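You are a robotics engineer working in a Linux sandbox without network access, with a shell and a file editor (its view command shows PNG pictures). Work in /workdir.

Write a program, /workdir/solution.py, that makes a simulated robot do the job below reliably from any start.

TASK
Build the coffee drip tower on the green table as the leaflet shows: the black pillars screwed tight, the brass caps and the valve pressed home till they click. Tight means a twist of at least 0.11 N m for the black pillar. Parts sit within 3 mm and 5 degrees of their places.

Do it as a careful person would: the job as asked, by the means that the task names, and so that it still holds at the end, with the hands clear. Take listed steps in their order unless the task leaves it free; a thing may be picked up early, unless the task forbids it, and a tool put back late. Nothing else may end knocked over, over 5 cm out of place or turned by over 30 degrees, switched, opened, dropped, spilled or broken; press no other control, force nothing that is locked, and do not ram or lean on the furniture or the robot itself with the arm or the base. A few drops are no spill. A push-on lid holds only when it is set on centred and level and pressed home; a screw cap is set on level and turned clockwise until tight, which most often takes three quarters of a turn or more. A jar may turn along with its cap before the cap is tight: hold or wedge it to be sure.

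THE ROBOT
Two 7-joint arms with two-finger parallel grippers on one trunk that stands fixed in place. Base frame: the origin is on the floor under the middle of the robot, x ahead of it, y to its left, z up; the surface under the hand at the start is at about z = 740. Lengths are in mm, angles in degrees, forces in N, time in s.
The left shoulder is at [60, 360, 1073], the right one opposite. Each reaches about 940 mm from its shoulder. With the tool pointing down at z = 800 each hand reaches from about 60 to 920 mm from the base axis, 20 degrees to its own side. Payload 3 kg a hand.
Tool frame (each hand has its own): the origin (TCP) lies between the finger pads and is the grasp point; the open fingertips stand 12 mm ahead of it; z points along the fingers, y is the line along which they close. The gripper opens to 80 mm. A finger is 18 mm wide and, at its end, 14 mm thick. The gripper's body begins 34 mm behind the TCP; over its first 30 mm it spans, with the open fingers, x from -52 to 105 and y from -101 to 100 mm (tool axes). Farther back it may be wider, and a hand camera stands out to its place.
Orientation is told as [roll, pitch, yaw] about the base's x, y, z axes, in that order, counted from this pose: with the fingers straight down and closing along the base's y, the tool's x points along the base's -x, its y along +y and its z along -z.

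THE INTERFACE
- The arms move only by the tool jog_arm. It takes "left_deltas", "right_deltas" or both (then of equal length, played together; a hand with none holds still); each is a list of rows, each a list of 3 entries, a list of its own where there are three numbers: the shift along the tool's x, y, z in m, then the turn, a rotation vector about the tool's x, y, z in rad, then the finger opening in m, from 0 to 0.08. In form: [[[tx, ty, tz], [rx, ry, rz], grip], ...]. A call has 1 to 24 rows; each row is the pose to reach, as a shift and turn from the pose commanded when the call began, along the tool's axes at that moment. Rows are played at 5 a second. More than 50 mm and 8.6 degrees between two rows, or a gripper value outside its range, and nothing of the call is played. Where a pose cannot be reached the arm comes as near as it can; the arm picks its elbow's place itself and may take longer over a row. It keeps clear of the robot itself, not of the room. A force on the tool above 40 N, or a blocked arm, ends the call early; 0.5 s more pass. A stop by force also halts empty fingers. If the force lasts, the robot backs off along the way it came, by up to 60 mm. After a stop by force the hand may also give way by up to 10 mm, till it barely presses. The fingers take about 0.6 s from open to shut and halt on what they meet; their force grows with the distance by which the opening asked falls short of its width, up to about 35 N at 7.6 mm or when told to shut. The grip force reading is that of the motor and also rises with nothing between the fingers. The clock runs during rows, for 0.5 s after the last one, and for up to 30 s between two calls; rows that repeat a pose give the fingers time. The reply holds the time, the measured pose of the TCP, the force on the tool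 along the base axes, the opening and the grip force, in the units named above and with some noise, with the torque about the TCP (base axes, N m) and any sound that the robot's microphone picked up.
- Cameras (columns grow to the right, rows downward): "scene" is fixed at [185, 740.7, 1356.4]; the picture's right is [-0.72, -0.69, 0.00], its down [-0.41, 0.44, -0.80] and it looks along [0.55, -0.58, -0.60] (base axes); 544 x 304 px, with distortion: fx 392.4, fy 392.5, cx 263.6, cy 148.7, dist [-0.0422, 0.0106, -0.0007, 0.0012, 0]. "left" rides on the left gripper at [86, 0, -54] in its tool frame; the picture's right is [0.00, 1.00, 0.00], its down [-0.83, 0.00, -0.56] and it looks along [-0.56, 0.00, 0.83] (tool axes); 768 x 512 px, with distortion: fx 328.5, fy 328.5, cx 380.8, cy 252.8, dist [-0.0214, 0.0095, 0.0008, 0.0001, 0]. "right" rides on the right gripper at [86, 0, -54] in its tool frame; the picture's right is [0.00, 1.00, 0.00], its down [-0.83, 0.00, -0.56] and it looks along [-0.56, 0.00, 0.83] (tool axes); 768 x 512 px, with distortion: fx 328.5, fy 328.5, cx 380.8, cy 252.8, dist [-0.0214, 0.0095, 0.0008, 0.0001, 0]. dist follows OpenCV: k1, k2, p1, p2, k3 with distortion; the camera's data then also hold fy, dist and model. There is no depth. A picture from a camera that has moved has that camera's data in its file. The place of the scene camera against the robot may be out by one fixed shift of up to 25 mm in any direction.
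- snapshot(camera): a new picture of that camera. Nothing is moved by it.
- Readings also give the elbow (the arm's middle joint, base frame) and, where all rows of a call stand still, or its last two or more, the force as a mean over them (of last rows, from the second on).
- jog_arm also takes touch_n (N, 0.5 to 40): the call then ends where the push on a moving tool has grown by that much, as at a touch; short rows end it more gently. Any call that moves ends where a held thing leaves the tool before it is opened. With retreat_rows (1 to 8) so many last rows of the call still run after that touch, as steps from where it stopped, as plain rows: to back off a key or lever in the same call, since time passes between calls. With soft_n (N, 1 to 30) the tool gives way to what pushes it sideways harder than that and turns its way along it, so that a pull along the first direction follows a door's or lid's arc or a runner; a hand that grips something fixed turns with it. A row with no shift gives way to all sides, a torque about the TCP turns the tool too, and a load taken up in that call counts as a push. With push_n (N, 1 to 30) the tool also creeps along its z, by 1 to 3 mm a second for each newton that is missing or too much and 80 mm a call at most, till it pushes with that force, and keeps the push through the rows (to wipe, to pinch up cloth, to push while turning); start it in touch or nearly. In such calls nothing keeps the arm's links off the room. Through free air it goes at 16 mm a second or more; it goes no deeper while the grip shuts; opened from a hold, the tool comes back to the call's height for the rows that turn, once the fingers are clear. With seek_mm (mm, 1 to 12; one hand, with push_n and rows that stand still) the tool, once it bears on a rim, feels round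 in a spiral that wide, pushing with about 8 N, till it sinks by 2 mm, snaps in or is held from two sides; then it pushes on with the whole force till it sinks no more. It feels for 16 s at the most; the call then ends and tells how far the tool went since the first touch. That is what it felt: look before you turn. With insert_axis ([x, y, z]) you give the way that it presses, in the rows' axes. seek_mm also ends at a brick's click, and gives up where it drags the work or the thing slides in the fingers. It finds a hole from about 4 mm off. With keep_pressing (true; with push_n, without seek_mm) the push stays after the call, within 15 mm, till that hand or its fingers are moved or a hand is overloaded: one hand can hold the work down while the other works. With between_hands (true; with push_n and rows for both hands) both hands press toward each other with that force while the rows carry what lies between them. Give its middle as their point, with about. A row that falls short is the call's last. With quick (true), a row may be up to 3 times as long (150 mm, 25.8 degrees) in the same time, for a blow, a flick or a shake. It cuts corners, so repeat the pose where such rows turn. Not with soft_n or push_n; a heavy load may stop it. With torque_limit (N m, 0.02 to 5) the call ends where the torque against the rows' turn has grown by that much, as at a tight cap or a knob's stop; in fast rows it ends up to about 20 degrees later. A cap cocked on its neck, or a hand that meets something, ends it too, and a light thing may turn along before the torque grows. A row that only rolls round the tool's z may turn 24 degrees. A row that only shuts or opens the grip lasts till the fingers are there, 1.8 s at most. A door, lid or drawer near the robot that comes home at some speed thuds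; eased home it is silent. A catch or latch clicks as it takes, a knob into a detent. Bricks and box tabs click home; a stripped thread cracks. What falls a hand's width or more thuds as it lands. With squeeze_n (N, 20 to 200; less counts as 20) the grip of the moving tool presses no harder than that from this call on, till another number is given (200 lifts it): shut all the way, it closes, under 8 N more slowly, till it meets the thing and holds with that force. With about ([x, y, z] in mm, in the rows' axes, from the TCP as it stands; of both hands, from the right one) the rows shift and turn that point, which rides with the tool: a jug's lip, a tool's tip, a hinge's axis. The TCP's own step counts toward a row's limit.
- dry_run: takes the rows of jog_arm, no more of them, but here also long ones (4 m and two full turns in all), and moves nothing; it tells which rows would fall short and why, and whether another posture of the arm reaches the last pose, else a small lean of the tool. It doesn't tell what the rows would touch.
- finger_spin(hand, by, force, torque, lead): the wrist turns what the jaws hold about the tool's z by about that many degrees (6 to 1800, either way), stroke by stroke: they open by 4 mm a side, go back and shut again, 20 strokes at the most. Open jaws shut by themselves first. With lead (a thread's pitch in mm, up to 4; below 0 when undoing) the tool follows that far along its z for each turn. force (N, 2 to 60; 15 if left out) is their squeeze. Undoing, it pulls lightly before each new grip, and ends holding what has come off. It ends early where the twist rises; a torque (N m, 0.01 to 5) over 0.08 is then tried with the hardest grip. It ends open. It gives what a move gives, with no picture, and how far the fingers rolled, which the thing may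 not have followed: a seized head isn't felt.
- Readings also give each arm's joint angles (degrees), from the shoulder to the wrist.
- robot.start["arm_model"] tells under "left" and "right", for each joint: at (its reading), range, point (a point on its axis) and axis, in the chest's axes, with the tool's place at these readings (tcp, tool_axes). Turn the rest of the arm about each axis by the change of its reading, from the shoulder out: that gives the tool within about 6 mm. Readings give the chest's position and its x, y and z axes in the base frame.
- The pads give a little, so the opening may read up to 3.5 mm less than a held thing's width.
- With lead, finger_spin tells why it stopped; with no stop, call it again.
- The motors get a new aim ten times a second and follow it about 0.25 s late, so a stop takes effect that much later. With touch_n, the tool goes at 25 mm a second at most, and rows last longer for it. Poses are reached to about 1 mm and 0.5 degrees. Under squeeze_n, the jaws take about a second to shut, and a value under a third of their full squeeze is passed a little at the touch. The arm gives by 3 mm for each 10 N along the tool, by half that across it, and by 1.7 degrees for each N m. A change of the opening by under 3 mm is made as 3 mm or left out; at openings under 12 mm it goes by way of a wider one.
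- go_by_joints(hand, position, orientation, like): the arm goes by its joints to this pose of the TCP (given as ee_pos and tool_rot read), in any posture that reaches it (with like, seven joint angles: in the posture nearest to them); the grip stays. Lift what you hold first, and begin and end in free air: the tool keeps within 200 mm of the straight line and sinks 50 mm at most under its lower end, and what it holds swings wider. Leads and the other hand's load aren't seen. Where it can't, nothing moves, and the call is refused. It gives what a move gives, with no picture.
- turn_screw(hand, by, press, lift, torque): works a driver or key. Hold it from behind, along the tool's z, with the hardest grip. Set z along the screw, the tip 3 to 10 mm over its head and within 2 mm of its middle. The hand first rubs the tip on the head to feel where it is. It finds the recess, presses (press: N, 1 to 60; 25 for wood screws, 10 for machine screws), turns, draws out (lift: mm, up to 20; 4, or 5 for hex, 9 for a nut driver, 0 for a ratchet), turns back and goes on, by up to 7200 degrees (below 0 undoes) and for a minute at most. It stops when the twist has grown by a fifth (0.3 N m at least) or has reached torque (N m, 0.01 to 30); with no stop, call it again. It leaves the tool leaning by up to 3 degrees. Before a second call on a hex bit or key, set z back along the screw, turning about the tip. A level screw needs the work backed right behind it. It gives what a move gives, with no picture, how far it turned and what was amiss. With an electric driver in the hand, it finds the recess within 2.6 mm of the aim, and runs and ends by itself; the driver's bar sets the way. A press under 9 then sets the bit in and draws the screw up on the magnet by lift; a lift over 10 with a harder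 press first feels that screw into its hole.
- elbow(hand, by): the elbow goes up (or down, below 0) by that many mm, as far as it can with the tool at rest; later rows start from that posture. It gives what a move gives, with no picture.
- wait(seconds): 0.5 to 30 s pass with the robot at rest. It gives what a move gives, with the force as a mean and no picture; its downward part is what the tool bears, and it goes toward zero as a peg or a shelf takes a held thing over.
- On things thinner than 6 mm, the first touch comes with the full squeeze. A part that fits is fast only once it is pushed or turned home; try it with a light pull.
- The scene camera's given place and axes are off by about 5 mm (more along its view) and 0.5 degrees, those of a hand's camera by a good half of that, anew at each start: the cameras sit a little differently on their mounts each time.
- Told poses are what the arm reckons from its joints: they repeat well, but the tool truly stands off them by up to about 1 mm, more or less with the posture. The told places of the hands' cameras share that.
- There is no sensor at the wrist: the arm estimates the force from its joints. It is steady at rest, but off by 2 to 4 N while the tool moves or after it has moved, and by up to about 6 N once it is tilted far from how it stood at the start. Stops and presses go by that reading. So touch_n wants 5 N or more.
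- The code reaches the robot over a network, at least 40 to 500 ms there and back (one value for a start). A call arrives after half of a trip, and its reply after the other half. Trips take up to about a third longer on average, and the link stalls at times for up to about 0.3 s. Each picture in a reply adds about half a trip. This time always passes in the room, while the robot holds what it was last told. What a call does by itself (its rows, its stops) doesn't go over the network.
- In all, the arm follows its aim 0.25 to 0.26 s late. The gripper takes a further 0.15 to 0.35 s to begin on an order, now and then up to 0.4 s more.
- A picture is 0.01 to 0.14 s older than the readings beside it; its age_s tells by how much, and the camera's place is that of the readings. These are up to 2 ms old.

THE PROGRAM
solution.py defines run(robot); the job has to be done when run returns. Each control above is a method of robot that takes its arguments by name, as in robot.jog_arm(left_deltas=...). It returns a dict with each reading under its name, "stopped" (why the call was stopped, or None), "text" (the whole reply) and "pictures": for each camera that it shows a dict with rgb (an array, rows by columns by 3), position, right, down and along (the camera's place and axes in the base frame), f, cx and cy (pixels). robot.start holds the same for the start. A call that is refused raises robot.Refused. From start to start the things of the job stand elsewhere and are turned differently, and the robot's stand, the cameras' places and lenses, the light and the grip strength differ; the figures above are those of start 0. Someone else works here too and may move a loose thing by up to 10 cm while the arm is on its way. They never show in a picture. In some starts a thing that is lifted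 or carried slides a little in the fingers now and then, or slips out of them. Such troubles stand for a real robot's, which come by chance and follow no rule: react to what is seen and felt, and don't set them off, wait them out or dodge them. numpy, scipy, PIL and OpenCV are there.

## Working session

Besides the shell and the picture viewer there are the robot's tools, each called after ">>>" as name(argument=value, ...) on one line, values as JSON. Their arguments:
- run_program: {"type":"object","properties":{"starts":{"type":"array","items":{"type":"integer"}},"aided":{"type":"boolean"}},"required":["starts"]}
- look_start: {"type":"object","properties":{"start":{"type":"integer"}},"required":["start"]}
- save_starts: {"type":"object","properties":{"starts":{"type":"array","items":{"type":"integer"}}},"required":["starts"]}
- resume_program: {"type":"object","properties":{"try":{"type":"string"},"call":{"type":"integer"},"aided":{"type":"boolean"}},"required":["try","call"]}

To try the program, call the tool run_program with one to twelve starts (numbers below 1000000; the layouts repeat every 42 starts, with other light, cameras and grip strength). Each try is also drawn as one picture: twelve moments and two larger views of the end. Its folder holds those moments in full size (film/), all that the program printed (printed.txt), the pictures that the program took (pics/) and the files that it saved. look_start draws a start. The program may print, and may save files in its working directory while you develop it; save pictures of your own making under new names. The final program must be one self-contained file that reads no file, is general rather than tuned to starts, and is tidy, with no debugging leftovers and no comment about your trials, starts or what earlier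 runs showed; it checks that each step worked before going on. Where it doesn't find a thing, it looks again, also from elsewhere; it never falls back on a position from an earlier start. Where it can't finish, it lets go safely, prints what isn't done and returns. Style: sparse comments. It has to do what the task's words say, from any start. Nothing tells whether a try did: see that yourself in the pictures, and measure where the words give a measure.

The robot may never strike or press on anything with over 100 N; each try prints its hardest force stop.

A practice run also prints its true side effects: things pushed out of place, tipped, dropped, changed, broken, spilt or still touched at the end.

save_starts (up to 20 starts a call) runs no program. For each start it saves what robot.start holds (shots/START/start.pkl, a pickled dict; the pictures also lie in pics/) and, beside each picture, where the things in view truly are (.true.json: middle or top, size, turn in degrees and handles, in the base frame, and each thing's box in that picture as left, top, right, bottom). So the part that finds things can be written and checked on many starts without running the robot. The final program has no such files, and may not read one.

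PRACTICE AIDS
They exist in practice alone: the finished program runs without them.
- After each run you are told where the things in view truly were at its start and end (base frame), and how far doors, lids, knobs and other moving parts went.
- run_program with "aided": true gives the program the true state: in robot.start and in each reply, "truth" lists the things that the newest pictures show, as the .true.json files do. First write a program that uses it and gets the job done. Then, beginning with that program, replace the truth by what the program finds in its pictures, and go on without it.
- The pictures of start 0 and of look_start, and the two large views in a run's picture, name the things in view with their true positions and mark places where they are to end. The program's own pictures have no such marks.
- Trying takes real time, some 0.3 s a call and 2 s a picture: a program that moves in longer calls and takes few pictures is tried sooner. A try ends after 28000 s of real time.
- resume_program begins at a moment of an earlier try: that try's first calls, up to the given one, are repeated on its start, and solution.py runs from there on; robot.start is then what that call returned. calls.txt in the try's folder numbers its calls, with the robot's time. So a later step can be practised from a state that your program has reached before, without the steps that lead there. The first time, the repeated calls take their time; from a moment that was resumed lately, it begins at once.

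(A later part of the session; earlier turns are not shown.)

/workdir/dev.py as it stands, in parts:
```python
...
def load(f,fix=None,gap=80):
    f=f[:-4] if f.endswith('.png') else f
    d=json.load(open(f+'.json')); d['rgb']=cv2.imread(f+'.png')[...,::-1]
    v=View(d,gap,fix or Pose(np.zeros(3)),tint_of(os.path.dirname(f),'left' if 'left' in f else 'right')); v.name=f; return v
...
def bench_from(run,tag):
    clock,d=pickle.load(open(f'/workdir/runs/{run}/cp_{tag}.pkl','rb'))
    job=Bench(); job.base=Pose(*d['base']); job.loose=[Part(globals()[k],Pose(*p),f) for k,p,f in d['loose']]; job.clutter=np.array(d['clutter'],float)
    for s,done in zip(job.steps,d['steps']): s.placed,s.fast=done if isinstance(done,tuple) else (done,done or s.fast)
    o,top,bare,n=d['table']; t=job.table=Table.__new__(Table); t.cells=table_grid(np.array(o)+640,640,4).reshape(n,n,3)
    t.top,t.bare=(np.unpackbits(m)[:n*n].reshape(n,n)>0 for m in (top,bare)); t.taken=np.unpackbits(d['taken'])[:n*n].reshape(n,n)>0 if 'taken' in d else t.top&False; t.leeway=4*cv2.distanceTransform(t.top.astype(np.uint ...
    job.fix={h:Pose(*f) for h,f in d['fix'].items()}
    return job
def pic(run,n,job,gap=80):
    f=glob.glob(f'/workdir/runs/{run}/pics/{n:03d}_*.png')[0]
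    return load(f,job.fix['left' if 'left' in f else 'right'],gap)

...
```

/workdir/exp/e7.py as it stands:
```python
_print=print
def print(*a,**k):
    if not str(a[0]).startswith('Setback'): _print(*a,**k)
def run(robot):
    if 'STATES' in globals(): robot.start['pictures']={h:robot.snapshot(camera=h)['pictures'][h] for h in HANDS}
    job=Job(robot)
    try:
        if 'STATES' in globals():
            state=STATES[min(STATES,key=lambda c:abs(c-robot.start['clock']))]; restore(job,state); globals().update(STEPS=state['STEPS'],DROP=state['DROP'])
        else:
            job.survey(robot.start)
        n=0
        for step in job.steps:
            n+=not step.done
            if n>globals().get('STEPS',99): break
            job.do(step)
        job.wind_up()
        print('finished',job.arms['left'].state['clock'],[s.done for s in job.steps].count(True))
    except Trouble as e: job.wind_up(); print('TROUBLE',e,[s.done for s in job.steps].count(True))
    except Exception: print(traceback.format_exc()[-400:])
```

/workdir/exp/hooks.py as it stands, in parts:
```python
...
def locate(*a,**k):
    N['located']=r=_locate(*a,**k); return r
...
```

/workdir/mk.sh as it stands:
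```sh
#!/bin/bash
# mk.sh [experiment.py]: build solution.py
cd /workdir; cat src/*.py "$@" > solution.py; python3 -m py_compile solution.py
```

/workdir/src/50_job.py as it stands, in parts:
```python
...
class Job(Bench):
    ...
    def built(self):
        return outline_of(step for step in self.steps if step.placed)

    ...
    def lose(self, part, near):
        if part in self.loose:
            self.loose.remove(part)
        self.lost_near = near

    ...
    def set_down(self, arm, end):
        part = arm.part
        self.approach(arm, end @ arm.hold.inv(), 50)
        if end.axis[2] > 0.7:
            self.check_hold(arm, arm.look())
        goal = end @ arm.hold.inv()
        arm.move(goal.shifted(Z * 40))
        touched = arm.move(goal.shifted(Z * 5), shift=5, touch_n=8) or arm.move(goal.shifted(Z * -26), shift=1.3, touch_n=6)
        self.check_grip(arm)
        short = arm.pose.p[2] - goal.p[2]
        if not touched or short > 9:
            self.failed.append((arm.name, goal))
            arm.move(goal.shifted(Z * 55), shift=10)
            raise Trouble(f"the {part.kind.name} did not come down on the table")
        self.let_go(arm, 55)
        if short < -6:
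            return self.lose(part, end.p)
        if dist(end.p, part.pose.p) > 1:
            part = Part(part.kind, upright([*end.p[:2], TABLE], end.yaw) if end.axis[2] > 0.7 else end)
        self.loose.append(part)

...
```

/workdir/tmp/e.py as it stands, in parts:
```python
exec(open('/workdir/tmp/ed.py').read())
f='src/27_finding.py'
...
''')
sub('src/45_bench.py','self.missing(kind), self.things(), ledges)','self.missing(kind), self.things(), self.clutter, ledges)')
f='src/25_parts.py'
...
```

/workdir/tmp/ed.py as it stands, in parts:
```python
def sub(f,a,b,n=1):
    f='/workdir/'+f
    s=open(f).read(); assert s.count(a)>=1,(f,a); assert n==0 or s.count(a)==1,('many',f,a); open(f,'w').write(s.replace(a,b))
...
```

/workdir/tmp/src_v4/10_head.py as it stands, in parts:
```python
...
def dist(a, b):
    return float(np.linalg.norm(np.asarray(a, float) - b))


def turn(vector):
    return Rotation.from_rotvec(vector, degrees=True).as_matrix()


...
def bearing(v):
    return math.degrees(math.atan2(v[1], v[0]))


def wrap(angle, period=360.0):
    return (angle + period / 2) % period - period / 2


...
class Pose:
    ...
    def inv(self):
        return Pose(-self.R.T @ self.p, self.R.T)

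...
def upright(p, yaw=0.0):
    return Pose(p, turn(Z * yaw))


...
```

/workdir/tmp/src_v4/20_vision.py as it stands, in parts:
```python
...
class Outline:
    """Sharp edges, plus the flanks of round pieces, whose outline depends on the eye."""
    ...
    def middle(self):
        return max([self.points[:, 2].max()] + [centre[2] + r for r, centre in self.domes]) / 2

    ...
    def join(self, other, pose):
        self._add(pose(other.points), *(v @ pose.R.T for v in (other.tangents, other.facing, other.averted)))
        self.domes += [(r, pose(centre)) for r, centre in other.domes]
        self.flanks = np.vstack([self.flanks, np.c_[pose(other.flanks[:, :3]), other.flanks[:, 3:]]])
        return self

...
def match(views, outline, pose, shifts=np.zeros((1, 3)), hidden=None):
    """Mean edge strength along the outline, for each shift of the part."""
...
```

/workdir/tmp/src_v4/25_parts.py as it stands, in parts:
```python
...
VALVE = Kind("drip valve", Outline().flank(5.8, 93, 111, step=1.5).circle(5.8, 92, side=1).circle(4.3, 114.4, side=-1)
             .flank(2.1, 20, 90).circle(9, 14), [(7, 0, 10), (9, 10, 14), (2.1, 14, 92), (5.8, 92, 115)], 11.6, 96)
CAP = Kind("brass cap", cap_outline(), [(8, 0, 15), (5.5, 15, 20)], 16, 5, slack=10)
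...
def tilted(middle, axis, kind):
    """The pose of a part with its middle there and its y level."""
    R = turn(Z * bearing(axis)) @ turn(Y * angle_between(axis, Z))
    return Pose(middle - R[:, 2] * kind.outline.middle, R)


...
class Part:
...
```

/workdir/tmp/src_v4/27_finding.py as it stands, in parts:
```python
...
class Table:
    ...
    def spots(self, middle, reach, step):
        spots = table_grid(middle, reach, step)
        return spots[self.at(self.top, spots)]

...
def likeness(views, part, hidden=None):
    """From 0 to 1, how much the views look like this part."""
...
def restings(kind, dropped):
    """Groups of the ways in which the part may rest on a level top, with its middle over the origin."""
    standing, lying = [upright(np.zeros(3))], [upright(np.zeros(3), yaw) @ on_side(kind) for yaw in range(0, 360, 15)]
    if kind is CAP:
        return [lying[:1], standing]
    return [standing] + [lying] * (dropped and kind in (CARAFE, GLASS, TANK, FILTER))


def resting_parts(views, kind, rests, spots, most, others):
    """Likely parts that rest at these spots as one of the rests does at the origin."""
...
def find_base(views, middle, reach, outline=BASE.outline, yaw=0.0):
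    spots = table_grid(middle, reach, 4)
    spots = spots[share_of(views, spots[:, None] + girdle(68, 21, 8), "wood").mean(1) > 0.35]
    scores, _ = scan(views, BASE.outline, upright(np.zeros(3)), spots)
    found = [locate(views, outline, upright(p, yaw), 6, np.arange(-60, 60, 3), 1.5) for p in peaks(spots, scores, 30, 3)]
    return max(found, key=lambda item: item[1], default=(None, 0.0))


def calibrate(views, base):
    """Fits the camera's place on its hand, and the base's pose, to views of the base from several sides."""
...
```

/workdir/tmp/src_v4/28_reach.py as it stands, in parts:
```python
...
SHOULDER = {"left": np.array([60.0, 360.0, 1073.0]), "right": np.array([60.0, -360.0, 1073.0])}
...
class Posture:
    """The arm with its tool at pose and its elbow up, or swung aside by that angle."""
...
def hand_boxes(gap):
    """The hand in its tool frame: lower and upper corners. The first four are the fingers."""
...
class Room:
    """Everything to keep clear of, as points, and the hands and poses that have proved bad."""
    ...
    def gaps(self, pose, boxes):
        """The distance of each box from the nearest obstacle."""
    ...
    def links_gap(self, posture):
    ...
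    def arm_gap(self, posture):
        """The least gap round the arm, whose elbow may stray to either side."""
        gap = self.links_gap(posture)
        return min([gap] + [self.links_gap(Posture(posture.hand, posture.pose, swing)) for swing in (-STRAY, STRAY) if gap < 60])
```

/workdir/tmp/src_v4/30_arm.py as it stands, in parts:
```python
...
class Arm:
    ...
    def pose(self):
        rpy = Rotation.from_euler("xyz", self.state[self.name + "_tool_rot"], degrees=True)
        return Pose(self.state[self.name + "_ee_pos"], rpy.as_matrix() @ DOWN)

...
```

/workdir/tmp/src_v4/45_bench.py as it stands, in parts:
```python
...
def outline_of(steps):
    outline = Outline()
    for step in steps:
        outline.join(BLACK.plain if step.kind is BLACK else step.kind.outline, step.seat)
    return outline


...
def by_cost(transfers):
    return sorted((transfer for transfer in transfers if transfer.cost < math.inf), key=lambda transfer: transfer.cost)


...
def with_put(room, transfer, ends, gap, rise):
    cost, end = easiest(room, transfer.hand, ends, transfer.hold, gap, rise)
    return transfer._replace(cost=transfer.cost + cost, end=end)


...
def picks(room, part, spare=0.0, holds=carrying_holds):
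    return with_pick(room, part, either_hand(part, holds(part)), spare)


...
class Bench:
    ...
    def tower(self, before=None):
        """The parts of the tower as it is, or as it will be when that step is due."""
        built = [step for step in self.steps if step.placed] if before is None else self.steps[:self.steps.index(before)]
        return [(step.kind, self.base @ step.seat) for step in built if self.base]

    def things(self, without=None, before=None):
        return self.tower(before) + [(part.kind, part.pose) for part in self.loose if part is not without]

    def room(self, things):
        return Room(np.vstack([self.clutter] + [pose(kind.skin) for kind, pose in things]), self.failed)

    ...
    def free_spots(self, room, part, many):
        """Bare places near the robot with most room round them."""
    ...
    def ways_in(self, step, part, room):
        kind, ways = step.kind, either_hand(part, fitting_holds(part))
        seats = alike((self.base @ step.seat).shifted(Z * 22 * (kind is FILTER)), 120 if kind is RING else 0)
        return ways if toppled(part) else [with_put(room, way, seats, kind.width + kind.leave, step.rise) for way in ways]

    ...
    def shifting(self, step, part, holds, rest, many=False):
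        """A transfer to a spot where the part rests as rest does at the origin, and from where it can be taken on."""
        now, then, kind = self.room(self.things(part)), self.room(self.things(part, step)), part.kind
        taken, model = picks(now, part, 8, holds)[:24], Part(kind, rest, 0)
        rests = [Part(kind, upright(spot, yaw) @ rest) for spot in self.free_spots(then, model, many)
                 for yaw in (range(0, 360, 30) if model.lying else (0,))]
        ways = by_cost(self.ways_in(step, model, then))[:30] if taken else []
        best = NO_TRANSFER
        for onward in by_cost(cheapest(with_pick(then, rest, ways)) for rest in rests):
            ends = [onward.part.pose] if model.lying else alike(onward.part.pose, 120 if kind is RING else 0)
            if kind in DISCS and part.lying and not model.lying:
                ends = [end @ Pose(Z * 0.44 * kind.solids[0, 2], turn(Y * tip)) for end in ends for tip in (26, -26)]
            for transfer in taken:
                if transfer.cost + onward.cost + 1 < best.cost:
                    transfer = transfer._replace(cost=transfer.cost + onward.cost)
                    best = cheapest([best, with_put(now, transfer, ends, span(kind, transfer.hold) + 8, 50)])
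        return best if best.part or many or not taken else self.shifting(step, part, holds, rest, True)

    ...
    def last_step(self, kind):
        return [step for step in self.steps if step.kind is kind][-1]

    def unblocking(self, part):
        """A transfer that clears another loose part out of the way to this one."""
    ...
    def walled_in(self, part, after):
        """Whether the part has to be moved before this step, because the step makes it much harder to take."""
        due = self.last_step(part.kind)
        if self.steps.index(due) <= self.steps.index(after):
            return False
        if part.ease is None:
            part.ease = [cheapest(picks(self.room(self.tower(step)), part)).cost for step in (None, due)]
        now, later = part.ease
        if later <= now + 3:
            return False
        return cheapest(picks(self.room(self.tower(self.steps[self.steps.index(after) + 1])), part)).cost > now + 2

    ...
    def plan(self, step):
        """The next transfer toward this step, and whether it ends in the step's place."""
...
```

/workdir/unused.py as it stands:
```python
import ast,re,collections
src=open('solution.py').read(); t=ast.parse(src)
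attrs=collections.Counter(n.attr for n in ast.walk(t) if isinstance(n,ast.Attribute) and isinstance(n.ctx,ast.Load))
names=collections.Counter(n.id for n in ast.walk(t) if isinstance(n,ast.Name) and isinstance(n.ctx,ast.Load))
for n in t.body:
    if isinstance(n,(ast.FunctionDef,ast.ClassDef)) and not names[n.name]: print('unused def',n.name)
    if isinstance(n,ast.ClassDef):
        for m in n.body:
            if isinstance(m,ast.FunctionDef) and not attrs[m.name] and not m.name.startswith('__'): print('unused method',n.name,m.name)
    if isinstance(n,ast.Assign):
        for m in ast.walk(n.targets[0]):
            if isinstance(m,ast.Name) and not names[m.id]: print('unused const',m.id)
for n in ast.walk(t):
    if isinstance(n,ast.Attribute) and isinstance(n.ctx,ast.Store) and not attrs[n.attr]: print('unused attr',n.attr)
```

```bash
cd /workdir; cat > tmp/t35.py <<'E'
exec(open('dev.py').read())
D=lambda g:'%.0f/%.0f'%(wrap(bearing(g.R[:,1])-90),np.degrees(np.arcsin(-g.R[2,0])))
job=bench_from('054_start110','20')
base=[p for p in job.loose if p.kind is not CAP]
empty=Room(np.array([[0,0,0.]]))
views=[pic('064_start152',n,job) for n in (621,623,625,627,640,642,644,646)]
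part=max(resting_parts(views,CAP,restings(CAP,True)[0],job.table.spots([867,-10],30,2.5),1,[]),key=lambda p:likeness(views,p)); print(part.middle,part.pose.axis,likeness(views,part),dist(part.middle[:2],SHOULDER['right'][:2]))
job.loose=base+[part]
for t in picks(empty,part,6):
    g=t.start@t.hold.inv(); P=Posture(t.hand,g)
    print(t.hand,'%.1f'%t.cost,D(g),'span %.0f'%P.span,[(n,job.room(th).gaps(g,hand_boxes(26)).round(0).tolist(),round(job.room(th).arm_gap(P)),round(job.room(th).links_gap(P))) for n,th in (('tower',job.tower()),)],round(job.room(job.things(part)).arm_gap(P)))
step=[s for s in job.steps if not s.done][0]
print(job.unblocking(part))
try: print(job.plan(step))
except Trouble as e: print(e)
c=job.clutter; print(c[np.linalg.norm(c[:,:2]-part.middle[:2],axis=1)<130].round(0).tolist()[:40])
E
python3 tmp/t35.py | cut -c1-600
```

```text
[869.07 -11.68 748.  ] [-0.78  0.6  -0.19] 0.5971058798064554 880.8687869657678
right 16.8 -157/-35 span 716 [('tower', [123.0, 109.0, 111.0, 92.0, 65.0, 66.0, 54.0, 175.0, 126.0, 31.0], 48, 50)] -10
right 17.2 -172/-35 span 715 [('tower', [115.0, 112.0, 101.0, 96.0, 80.0, 69.0, 51.0, 176.0, 123.0, 35.0], 38, 42)] -1
right 18.6 -157/-35 span 712 [('tower', [120.0, 105.0, 108.0, 89.0, 62.0, 63.0, 51.0, 172.0, 123.0, 31.0], 47, 51)] -9
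right 19.0 -172/-42 span 713 [('tower', [119.0, 115.0, 102.0, 97.0, 74.0, 63.0, 45.0, 170.0, 117.0, 23.0], 10, 12)] -18
right 20.8 -172/-42 span 710 [('tower', [115.0, 111.0, 98.0, 93.0, 71.0, 60.0, 42.0, 167.0, 114.0, 20.0], 8, 13)] -19
right 22.4 173/-49 span 715 [('tower', [113.0, 120.0, 91.0, 100.0, 57.0, 50.0, 35.0, 158.0, 106.0, 8.0], 1, 3)] -9
Transfer(cost=inf, hand=None, part=None, hold=None, start=None, end=None)
no way to take and place the brass cap
[]
```

```bash
cd /workdir; cat >> tmp/t35.py <<'E'
print('----')
job.misses=[]
valve=[p for p in job.loose if p.kind is VALVE][0]; step=job.last_step(VALVE)
now,then=job.room(job.things(valve)),job.room(job.things(valve,step))
T=picks(now,valve,8,carrying_holds); print([(t.hand,round(t.cost,1),D(t.start@t.hold.inv())) for t in T])
model=Part(VALVE,valve.at_origin,0)
print('spots',np.round(job.free_spots(then,model,True))[:,:2].tolist())
W=by_cost(job.ways_in(step,model,then)); print([(t.hand,round(t.cost,1),D(t.end@t.hold.inv())) for t in W][:8])
for t in picks(now,valve,99,carrying_holds):
    ends=[upright([430,-250,740],y)@valve.at_origin for y in range(0,360,30)]
    r=with_put(now,t,ends,20,50); print(t.hand,round(t.cost,1),D(t.start@t.hold.inv()),round(r.cost,1),D(r.end@r.hold.inv()))
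E
python3 tmp/t35.py | sed -n '/----/,$p' | cut -c1-600
```

```text
----
[('left', 0.8, '-45/-0'), ('right', 0.8, '15/-0'), ('left', 1.2, '-45/10'), ('right', 1.2, '15/-10'), ('right', 1.5, '-15/10'), ('left', 1.7, '-120/-10'), ('right', 2.5, '15/-20'), ('left', 2.8, '-60/20'), ('left', 3.1, '45/-20'), ('right', 3.5, '75/20'), ('right', 4.2, '15/-28'), ('left', 4.9, '-135/-28'), ('left', 5.0, '0/28'), ('right', 5.7, '90/28'), ('right', 6.2, '15/-35'), ('left', 6.9, '-135/-35'), ('left', 7.5, '0/35'), ('right', 8.0, '120/35'), ('right', 8.6, '30/-42')]
spots [[430.0, -16.0], [400.0, 44.0], [400.0, 104.0], [400.0, 164.0], [400.0, 284.0], [400.0, 224.0], [430.0, 344.0], [520.0, 404.0], [460.0, 404.0], [400.0, 404.0], [580.0, 434.0], [640.0, 434.0], [490.0, 344.0], [460.0, -76.0], [460.0, 284.0], [520.0, 464.0], [400.0, 464.0], [460.0, 74.0], [580.0, 374.0], [460.0, 524.0], [400.0, 524.0], [670.0, 374.0], [430.0, 584.0], [610.0, 494.0]]
[('left', np.float64(8.5), '-76/-43'), ('left', np.float64(8.5), '44/-50'), ('right', np.float64(8.9), '74/43'), ('right', np.float64(9.2), '-76/-43'), ('right', np.float64(9.2), '-76/-50'), ('left', np.float64(9.4), '-76/43'), ('right', np.float64(9.4), '-1/50'), ('left', np.float64(9.7), '-121/50')]
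left 0.8 -45/-0 inf 0/-88
right 0.8 15/-0 inf 0/-88
left 1.2 -45/10 inf 0/-82
right 1.2 15/-10 inf 0/-78
right 1.5 -15/10 inf 0/-82
left 1.7 -120/-10 inf 0/-78
right 2.5 15/-20 inf 0/-68
left 2.8 -60/20 inf 0/-72
left 3.1 45/-20 inf 0/-68
right 3.5 75/20 inf 0/-72
right 4.2 15/-28 inf 0/-60
left 4.9 -135/-28 inf 0/-60
left 5.0 0/28 inf 0/-64
right 5.7 90/28 inf 0/-64
right 6.2 15/-35 inf 0/-53
left 6.9 -135/-35 inf 0/-53
left 7.5 0/35 inf 0/-57
right 8.0 120/35 inf 0/-57
right 8.6 30/-42 inf 0/-46
left 9.4 -135/-42 inf 0/-46
left 10.3 15/42 inf 0/-50
right 10.5 135/42 inf 0/-50
right 11.6 -15/-49 inf 0/-39
left 12.4 -135/-49 inf 0/-39
right 13.4 135/49 inf 0/-43
left 13.8 -90/49 inf 0/-43
```

```bash
cd /workdir; cat > tmp/p1.py <<'E'
exec(open('tmp/ed.py').read())
sub('src/45_bench.py','''for end in ends for tip in (26, -26)]
''','''for end in ends for tip in (26, -26)]
            if kind is VALVE and not part.lying:
                ends = [end @ Pose(np.zeros(3), turn(Y * -14)) for end in ends]
''')
sub('src/45_bench.py','''        if self.steps.index(due) <= self.steps.index(after):''','''        if self.steps.index(due) <= self.steps.index(after) or part.kind is VALVE and not part.lying:''')
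sub('src/50_job.py','''        if short < -6:
            return self.lose(part, end.p)''','''        if short < -6 or part.kind is VALVE:
            return self.lose(part, end(Z * part.kind.height / 2))''')
E
python3 tmp/p1.py; cat > tmp/t36.py <<'E'
exec(open('dev.py').read())
D=lambda g:'%.0f/%.0f'%(wrap(bearing(g.R[:,1])-90),np.degrees(np.arcsin(-g.R[2,0])))
job=bench_from('054_start110','20')
part=Part(CAP,tilted(np.array([869.07,-11.68,748]),np.array([-0.78,0.6,-0.19]),CAP))
job.loose=[p for p in job.loose if p.kind is not CAP]+[part]
step=[s for s in job.steps if not s.done][0]
for k in range(3):
    t0=time.time(); t,final=job.plan(step)
    print(t.part.kind.name,t.hand,'%.1f'%t.cost,D(t.start@t.hold.inv()),final,t.end.p,t.end.axis,D(t.end@t.hold.inv()),(t.end@t.hold.inv()).p,time.time()-t0)
    if final: break
    job.loose.remove(t.part); job.loose.append(Part(t.part.kind,t.end@Pose(np.zeros(3),turn(Y*14*(t.part.kind is VALVE)))))
E
python3 tmp/t36.py; grep -n "def restore" -A22 exp/util.py
```

```text
drip valve left 16.4 -60/20 False [410.49 345.49 749.5 ] [0.85 0.49 0.21] 30/-58 [503.76 399.33 773.61] 6.970076322555542
brass cap right 29.3 -158/-35 False [420.04 -15.93 749.94] [ 0.98  0.   -0.19] 60/-35 [430.87 -14.19 756.19] 2.601248264312744
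brass cap right 11.2 0/-34 True [582.43 123.98 983.  ] [0. 0. 1.] 119/67 [586.9  115.81 998.18] 0.1569840908050537
35:def restore(job,d):
36-    job.base=Pose(*d['base']); job.loose=[Part(globals()[k],Pose(*p),f) for k,p,f in d['loose']]; job.clutter=np.array(d['clutter'],float)
37-    for s,done in zip(job.steps,d['steps']): s.placed,s.fast=done if isinstance(done,tuple) else (done,done or s.fast)
38-    for h,a in job.arms.items(): a.fix=Pose(*d['fix'][h]); a.opening=d['opening'][h]
39-    o,top,bare,n=d['table']; t=job.table=Table.__new__(Table); t.cells=table_grid(np.array(o)+640,640,4).reshape(n,n,3)
40-    t.top,t.bare=(np.unpackbits(m)[:n*n].reshape(n,n)>0 for m in (top,bare)); t.taken=np.unpackbits(d['taken'])[:n*n].reshape(n,n)>0 if 'taken' in d else t.top&False; t.leeway=4*cv2.distanceTransform(t.top.astype(np.uint8),cv2.DIST_L2,3)
41-    job.lost_near=np.array(d['lost']) if 'lost' in d else None
42-def checkpoint(job,tag):
43-    clock=job.arms['left'].state['clock']
44-    pickle.dump((clock,snapshot_state(job)),open('cp_%s.pkl'%tag,'wb')); log('== checkpoint',tag,'clock',clock,'wall %.0f'%(time.time()-T0))
45-T0=time.time()
```

```bash
cd /workdir; cat > tmp/t37.py <<'E'
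exec(open('dev.py').read())
import zlib,base64
run='064_start152'
fs=sorted(f for f in glob.glob(f'runs/{run}/pics/*.png') if 'scene' not in f)
V=[load(f) for f in fs[:16]]; print([os.path.basename(f)[:8] for f in fs[:16]])
base,score=find_base(V[:2],(650,50),450); print(base.p,score)
fix={}
for h,vs in (('left',V[2:9]),('right',V[9:16])):
    fix[h],base=calibrate(vs[4:]+vs[2:4],base); print(h,fix[h].p,base.p,base.yaw)
clock,d=pickle.load(open('runs/054_start110/cp_20.pkl','rb'))
print(d['base'],bearing(d['base'][1][:,0]) if hasattr(d['base'][1],'shape') else '',d['steps'])
job=bench_from('054_start110','20'); job.fix=fix
views=[pic(run,n,job) for n in (621,623,625,627,631,633,635,637)]
b,s=locate(views,job.built() if hasattr(job,'built') else outline_of(x for x in job.steps if x.placed),upright([625.7,162.3,740],-13.5),5,np.arange(-6,7,1)); print(b.p,b.yaw,s)
cap=outline=Outline().join(CAP.outline,Pose(np.zeros(3)))
print([round(float(match(views,CAP.outline,b@x.seat)[0]),2) for x in job.steps if x.kind is CAP])
d['fix']={h:(f.p,f.R) for h,f in fix.items()}; d['base']=(b.p,b.R); d['loose']=[p for p in d['loose'] if p[0]!='CAP']; d['lost']=[869,-12,760]; d['STEPS']=99; d['DROP']=None
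L=[l.split() for l in open(f'runs/{run}/calls.txt')]; print(L[-1],[l for l in L if 1300<float(l[1])<1420][::12])
open('exp/state.py','w').write('STATES=pickle.loads(zlib.decompress(base64.b64decode(%r)))\n'%base64.b64encode(zlib.compress(pickle.dumps({0:d}))))
E
python3 tmp/t37.py | cut -c1-700; ./mk.sh exp/util.py exp/state.py exp/hooks.py exp/e7.py
```

```text
['000_left', '000_righ', '004_left', '006_left', '009_left', '011_left', '014_left', '016_left', '019_left', '023_righ', '026_righ', '028_righ', '031_righ', '033_righ', '036_righ', '041_righ']
[630.94 159.27 740.  ] 0.7900982192330086
left [-2.54  0.48  2.76] [629.79 159.7  740.  ] 0.017313174985429225
right [-2.91  0.67 -8.23] [630.31 159.46 740.  ] 0.07733802035521146
([624.338992813792, 164.06782801094735, 740.0], [[0.9599349920387322, 0.2802227882589131, 0.0], [-0.2802227882589131, 0.9599349920387322, 0.0], [0.0, 0.0, 0.9999999999999993]])  [(True, True), (np.True_, True), (np.True_, True), (np.True_, True), (np.True_, True), (np.True_, True), (np.True_, True), (np.True_, True), (np.True_, True), (np.True_, True), (np.True_, True), (np.True_, True), (np.True_, True), (np.True_, True), (np.True_, True), (False, False), (False, True), (False, False), (False, True)]
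[626.58 162.18 740.  ] -13.131616800937909 0.42586584653038445
[0.79, 0.77, 0.16]
['600', '1898.9', 's', 'jog_arm'] [['424', '1300.7', 's', 'jog_arm'], ['436', '1348.7', 's', 'snapshot'], ['448', '1368.7', 's', 'jog_arm']]
```

>>> resume_program(try="064_start152", call=600, aided=true)

```text
start 152: the program ran to its end; ended at 2203 s after 131 calls; force stops 0; side effects: none; picture: runs/065_start152/film.png
truly, at the start (base frame, mm): beech pillar middle [713.0, 20.0, 811.0], turned -88.0 degrees; beech pillar middle [715.0, -35.0, 811.0], turned -88.0 degrees; beech pillar middle [717.0, -90.0, 811.0], turned -88.0 degrees; walnut ring middle [542.0, 325.0, 745.0], turned 174.0 degrees; walnut ring middle [744.0, 369.0, 745.0], turned -88.0 degrees; amber carafe middle [453.0, 463.0, 774.0], turned 119.0 degrees; grounds glass middle [571.0, 506.0, 774.0], turned 112.0 degrees; blue drip tank middle [795.0, 501.0, 779.0], turned -60.0 degrees; stem filter middle [803.0, -43.0, 766.0], turned -14.0 degrees; drip spreader middle [895.0, 105.0, 748.0], turned 80.0 degrees; tank cover middle [790.0, 165.0, 748.0], turned -57.0 degrees; black pillar middle [643.0, 17.0, 814.0], turned -88.0 degrees; brass cap middle [840.0, 29.0, 748.0], turned 157.0 degrees; black pillar middle [645.0, -38.0, 814.0], turned -88.0 degrees; brass cap middle [523.0, -98.0, 748.0], turned -33.0 degrees; black pillar middle [647.0, -93.0, 814.0], turned -88.0 degrees
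truly, at the end (base frame, mm): beech pillar middle [682.0, 149.0, 932.0], turned -56.0 degrees; beech pillar middle [609.0, 218.0, 932.0], turned -55.0 degrees; beech pillar middle [587.0, 120.0, 932.0], turned -40.0 degrees; walnut ring middle [616.0, 152.0, 978.0], turned 137.0 degrees; walnut ring middle [641.0, 159.0, 868.0], turned -103.0 degrees; amber carafe middle [626.0, 162.0, 797.0], turned 131.0 degrees; grounds glass middle [627.0, 162.0, 889.0], turned 84.0 degrees; blue drip tank middle [626.0, 163.0, 1004.0], turned -72.0 degrees; drip spreader middle [627.0, 162.0, 924.0], turned -144.0 degrees; tank cover middle [626.0, 163.0, 1044.0], turned -100.0 degrees; black pillar middle [609.0, 218.0, 825.0], turned -58.0 degrees; brass cap middle [587.0, 120.0, 993.0], turned -82.0 degrees; black pillar middle [586.0, 120.0, 825.0], turned -42.0 degrees; brass cap middle [609.0, 218.0, 993.0], turned 78.0 degrees; black pillar middle [683.0, 149.0, 825.0], turned 3.0 degrees; brass cap middle [683.0, 149.0, 993.0], turned -87.0 degrees
finished 2203.3 19
```

```bash
cd /workdir; grep -v "elbow" runs/065_start152/log.txt | cut -c1-190 | head -70
```

```text
SEEK [869 -12 760]
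  refresh 3 base [0. 0.] 0.0 forgot []
  stock 3 True [('brass cap', [868.0, -11.0, 748.0], 101, 0.84, 'T[867.0, -10.0, 748.0] tilt 100')]
PLAN drip valve left cost 16.3 pick [ 614.3 -145.2  812.2] -60/20 stage [350.5 433.6 749.5] 30/-58 5.4s
  likeness 0.83 [ 613.8 -144.6  812.2]  d001
  took: moved [-0.5  0.7  0. ] gap 11.3 hold [-0.7  0.  -0.6] [0. 0. 0.]
    [jog_arm left 1961s] touch z 759.8 F [-1.3 -0.6 -1.3] gap 11.3
== checkpoint 01 clock 1964.6 wall 1280
SEEK [399.2 461.7 761.5]
  refresh 3 base [ 0.3 -0.7] -0.0 forgot []
  stock 3 True [('drip valve', [400.0, 461.0, 749.0], 92, 0.62, '')]
PLAN brass cap right cost 28.9 pick [867.7 -10.5 748. ] -161/-35 stage [420.  -18.5 749.9] 60/-35 2.1s
  likeness 0.82 [866.9 -10.6 748. ] T[867.0, -10.0, 748.0] tilt 100 d002
  likeness 0.61 [868.5 -10.3 750.1] T[867.0, -10.0, 748.0] tilt 100 d003
  took: moved [-0.7  0.   0. ] gap 21.8 hold [-0.1  0.  -0.9] [0. 0. 0.]
    [jog_arm right 2019s] touch z 755.4 F [ 2.7  1.3 -1.8] gap 21.8
== checkpoint 02 clock 2023.5 wall 1317
PLAN brass cap right cost 11.2 pick [430.  -18.5 748. ] 0/-34 put 122/67 0.1s
  likeness 0.83 [431.7 -19.7 748. ] T[431.0, -19.0, 748.0] tilt 100 d004
  likeness 0.68 [432.6 -19.4 750.1] T[431.0, -19.0, 748.0] tilt 100 d005
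  took: moved [ 1.7 -1.2  0. ] gap 14.4 hold [ 0.3  0.  -0.4] [0. 0. 0.]
  hold [ 0.2 -0.1  0.3] [ 0.1 -0.3 -0.3] score 0.85 gap 14.4 [ 587.1  118.9 1017.4] tilt 0.3 T[587.0, 119.0, 1017.0] tilt 1 d006
  tower [626.9 161.5] -13.1 guides [-0.2  0.2] -0.0 score 0.62 0.60 d007
    [jog_arm right 2051s] touch z 1000.6 F [ 0.1  2.5 -0.3] gap 14.4
  inserted: short 1.9
    [jog_arm right 2055s] heard: snap | touch z 995.8 F [-2.  -0.7 -0.1] gap 14.4
  seat 0.54 [ 6.5 -8.3] base [626.9 161.5] -13.1 T[587.0, 120.0, 994.0] tilt 0 d008
== checkpoint 03 clock 2058.8 wall 1372
PLAN drip tank left cost 1.5 pick [795.6 500.3 779. ] 0/-0 put -13/-0 1.2s
  likeness 0.66 [795.  500.6 779. ] T[795.0, 501.0, 779.0] tilt 0 d009
  took: moved [-0.6  0.3  0. ] gap 55.8 hold [-0.7  0.  -0.2] [0. 0. 0.]
  hold [-0.1 -0.   0.4] [0.  0.1 0. ] score 0.69 gap 55.8 [ 628.4  161.3 1057.1] tilt 0.5 T[628.0, 162.0, 1057.0] tilt 0 d010
  tower [626.2 162.5] -13.1 guides [ 0.3 -0. ] 0.0 score 0.72 0.72 d011
    [jog_arm left 2094s] touch z 1039.0 F [-0.7 -0.5  1.1] gap 55.8
  inserted: short -0.2
  seat 0.69 [0.  0.2] base [626.1 162.6] -13.0 T[626.0, 163.0, 1004.0] tilt 0 d012
== checkpoint 04 clock 2098.3 wall 1409
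PLAN drip valve left cost 11.4 pick [400.5 461.2 748.7] 30/-42 put -118/50 0.4s
  likeness 0.70 [398.6 460.2 748.7]  d013
  took: moved [-1.9 -1.1  0. ] gap 10.5 hold [ 0.3 -0.   0.4] [0. 0. 0.]
  hold [ 0.  -0.2  0. ] [ 0.1  0.1 -0. ] score 0.69 gap 10.5 [ 627.   164.2 1103.1] tilt 0.3  d014
  tower [626.1 162.6] -13.0 guides [0.2 1.1] -0.0 score 0.68 0.68 d015
    [jog_arm left 2130s] touch z 1064.9 F [-1.7  0.   0.9] gap 10.5
  inserted: short 1.3
  seat 0.87 [0.2 0.4] base [626.1 162.6] -13.0  d016
== checkpoint 05 clock 2134.6 wall 1456
FASTEN drip valve
    [jog_arm left 2144s] touch z 1084.3 F [-0.6  0.6  2.1] gap 0.0
    [jog_arm left 2148s] heard: snap | touch z 1083.3 F [ 0.4 -1.1  3.7] gap 0.0
  seat 0.83 [0.8 0.1] base [625.7 162.6] -12.9  d017
== checkpoint 06 clock 2149.8 wall 1495
PLAN tank cover left cost 4.6 pick [ 400.  -171.   748.6] -60/-0 put -13/-0 1.2s
  likeness 0.83 [ 400.7 -170.6  748.6] T[401.0, -171.0, 748.0] tilt 0 d018
  took: moved [0.7 0.4 0. ] gap 55.0 hold [0.1 0.  0.6] [0. 0. 0.]
  hold [-0.6 -0.   3.3] [-0.3  0.  -0. ] score 0.82 gap 55.0 [ 628.4  162.8 1114.5] tilt 0.4 T[628.0, 163.0, 1115.0] tilt 1 d019
  tower [626.1 162.5] -12.9 guides [-0.1  0.2] -0.0 score 0.72 0.73 d020
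    [jog_arm left 2186s] touch z 1060.1 F [-0.5 -0.4  0.2] gap 55.0
  inserted: short -0.3
  seat 0.82 [0.2 0.3] base [626.  162.5] -12.8 T[626.0, 163.0, 1044.0] tilt 0 d021
== checkpoint 07 clock 2190.6 wall 1533
```

```bash
cd /workdir; ./mk.sh; python3 unused.py; cp solution.py tmp/final_v4.py; cp -r src tmp/src_v5; diff tmp/final_v3.py solution.py; grep -n "open(\|pickle\|truth\|import " solution.py; awk 'length>150' solution.py | wc -l; grep -n "#" solution.py
```

```text
1533a1534,1535
>             if kind is VALVE and not part.lying:
>                 ends = [end @ Pose(np.zeros(3), turn(Y * -14)) for end in ends]
1563c1565
<         if self.steps.index(due) <= self.steps.index(after):
---
>         if self.steps.index(due) <= self.steps.index(after) or part.kind is VALVE and not part.lying:
1923,1924c1925,1926
<         if short < -6:
<             return self.lose(part, end.p)
---
>         if short < -6 or part.kind is VALVE:
>             return self.lose(part, end(Z * part.kind.height / 2))
2:import collections
3:import contextlib
4:import copy
5:import itertools
6:import math
8:import cv2
9:import numpy as np
10:from scipy.spatial import cKDTree
11:from scipy.spatial.transform import Rotation
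1
107:# ---------------------------------------------------------------- pictures
215:# z, half width, and inner and outer face beyond the half gap
219:# ---------------------------------------------------------------- outlines of the parts
560:# ---------------------------------------------------------------- finding things on the table
677:# The colour of each kind, points that show it, and the heights of what it may stand on.
959:# ---------------------------------------------------------------- reach and clearance
984:        # Close under the shoulder, with the tool upright, the wrist can bend the other way.
1086:# ---------------------------------------------------------------- the arms
1186:# ---------------------------------------------------------------- planning
1331:# ---------------------------------------------------------------- what stands where, and how to move it
1627:# ---------------------------------------------------------------- the job
1705:    # ------------------------------------------------------------ looking for things
1798:    # ------------------------------------------------------------ taking and placing
1943:    # ------------------------------------------------------------ making fast
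```

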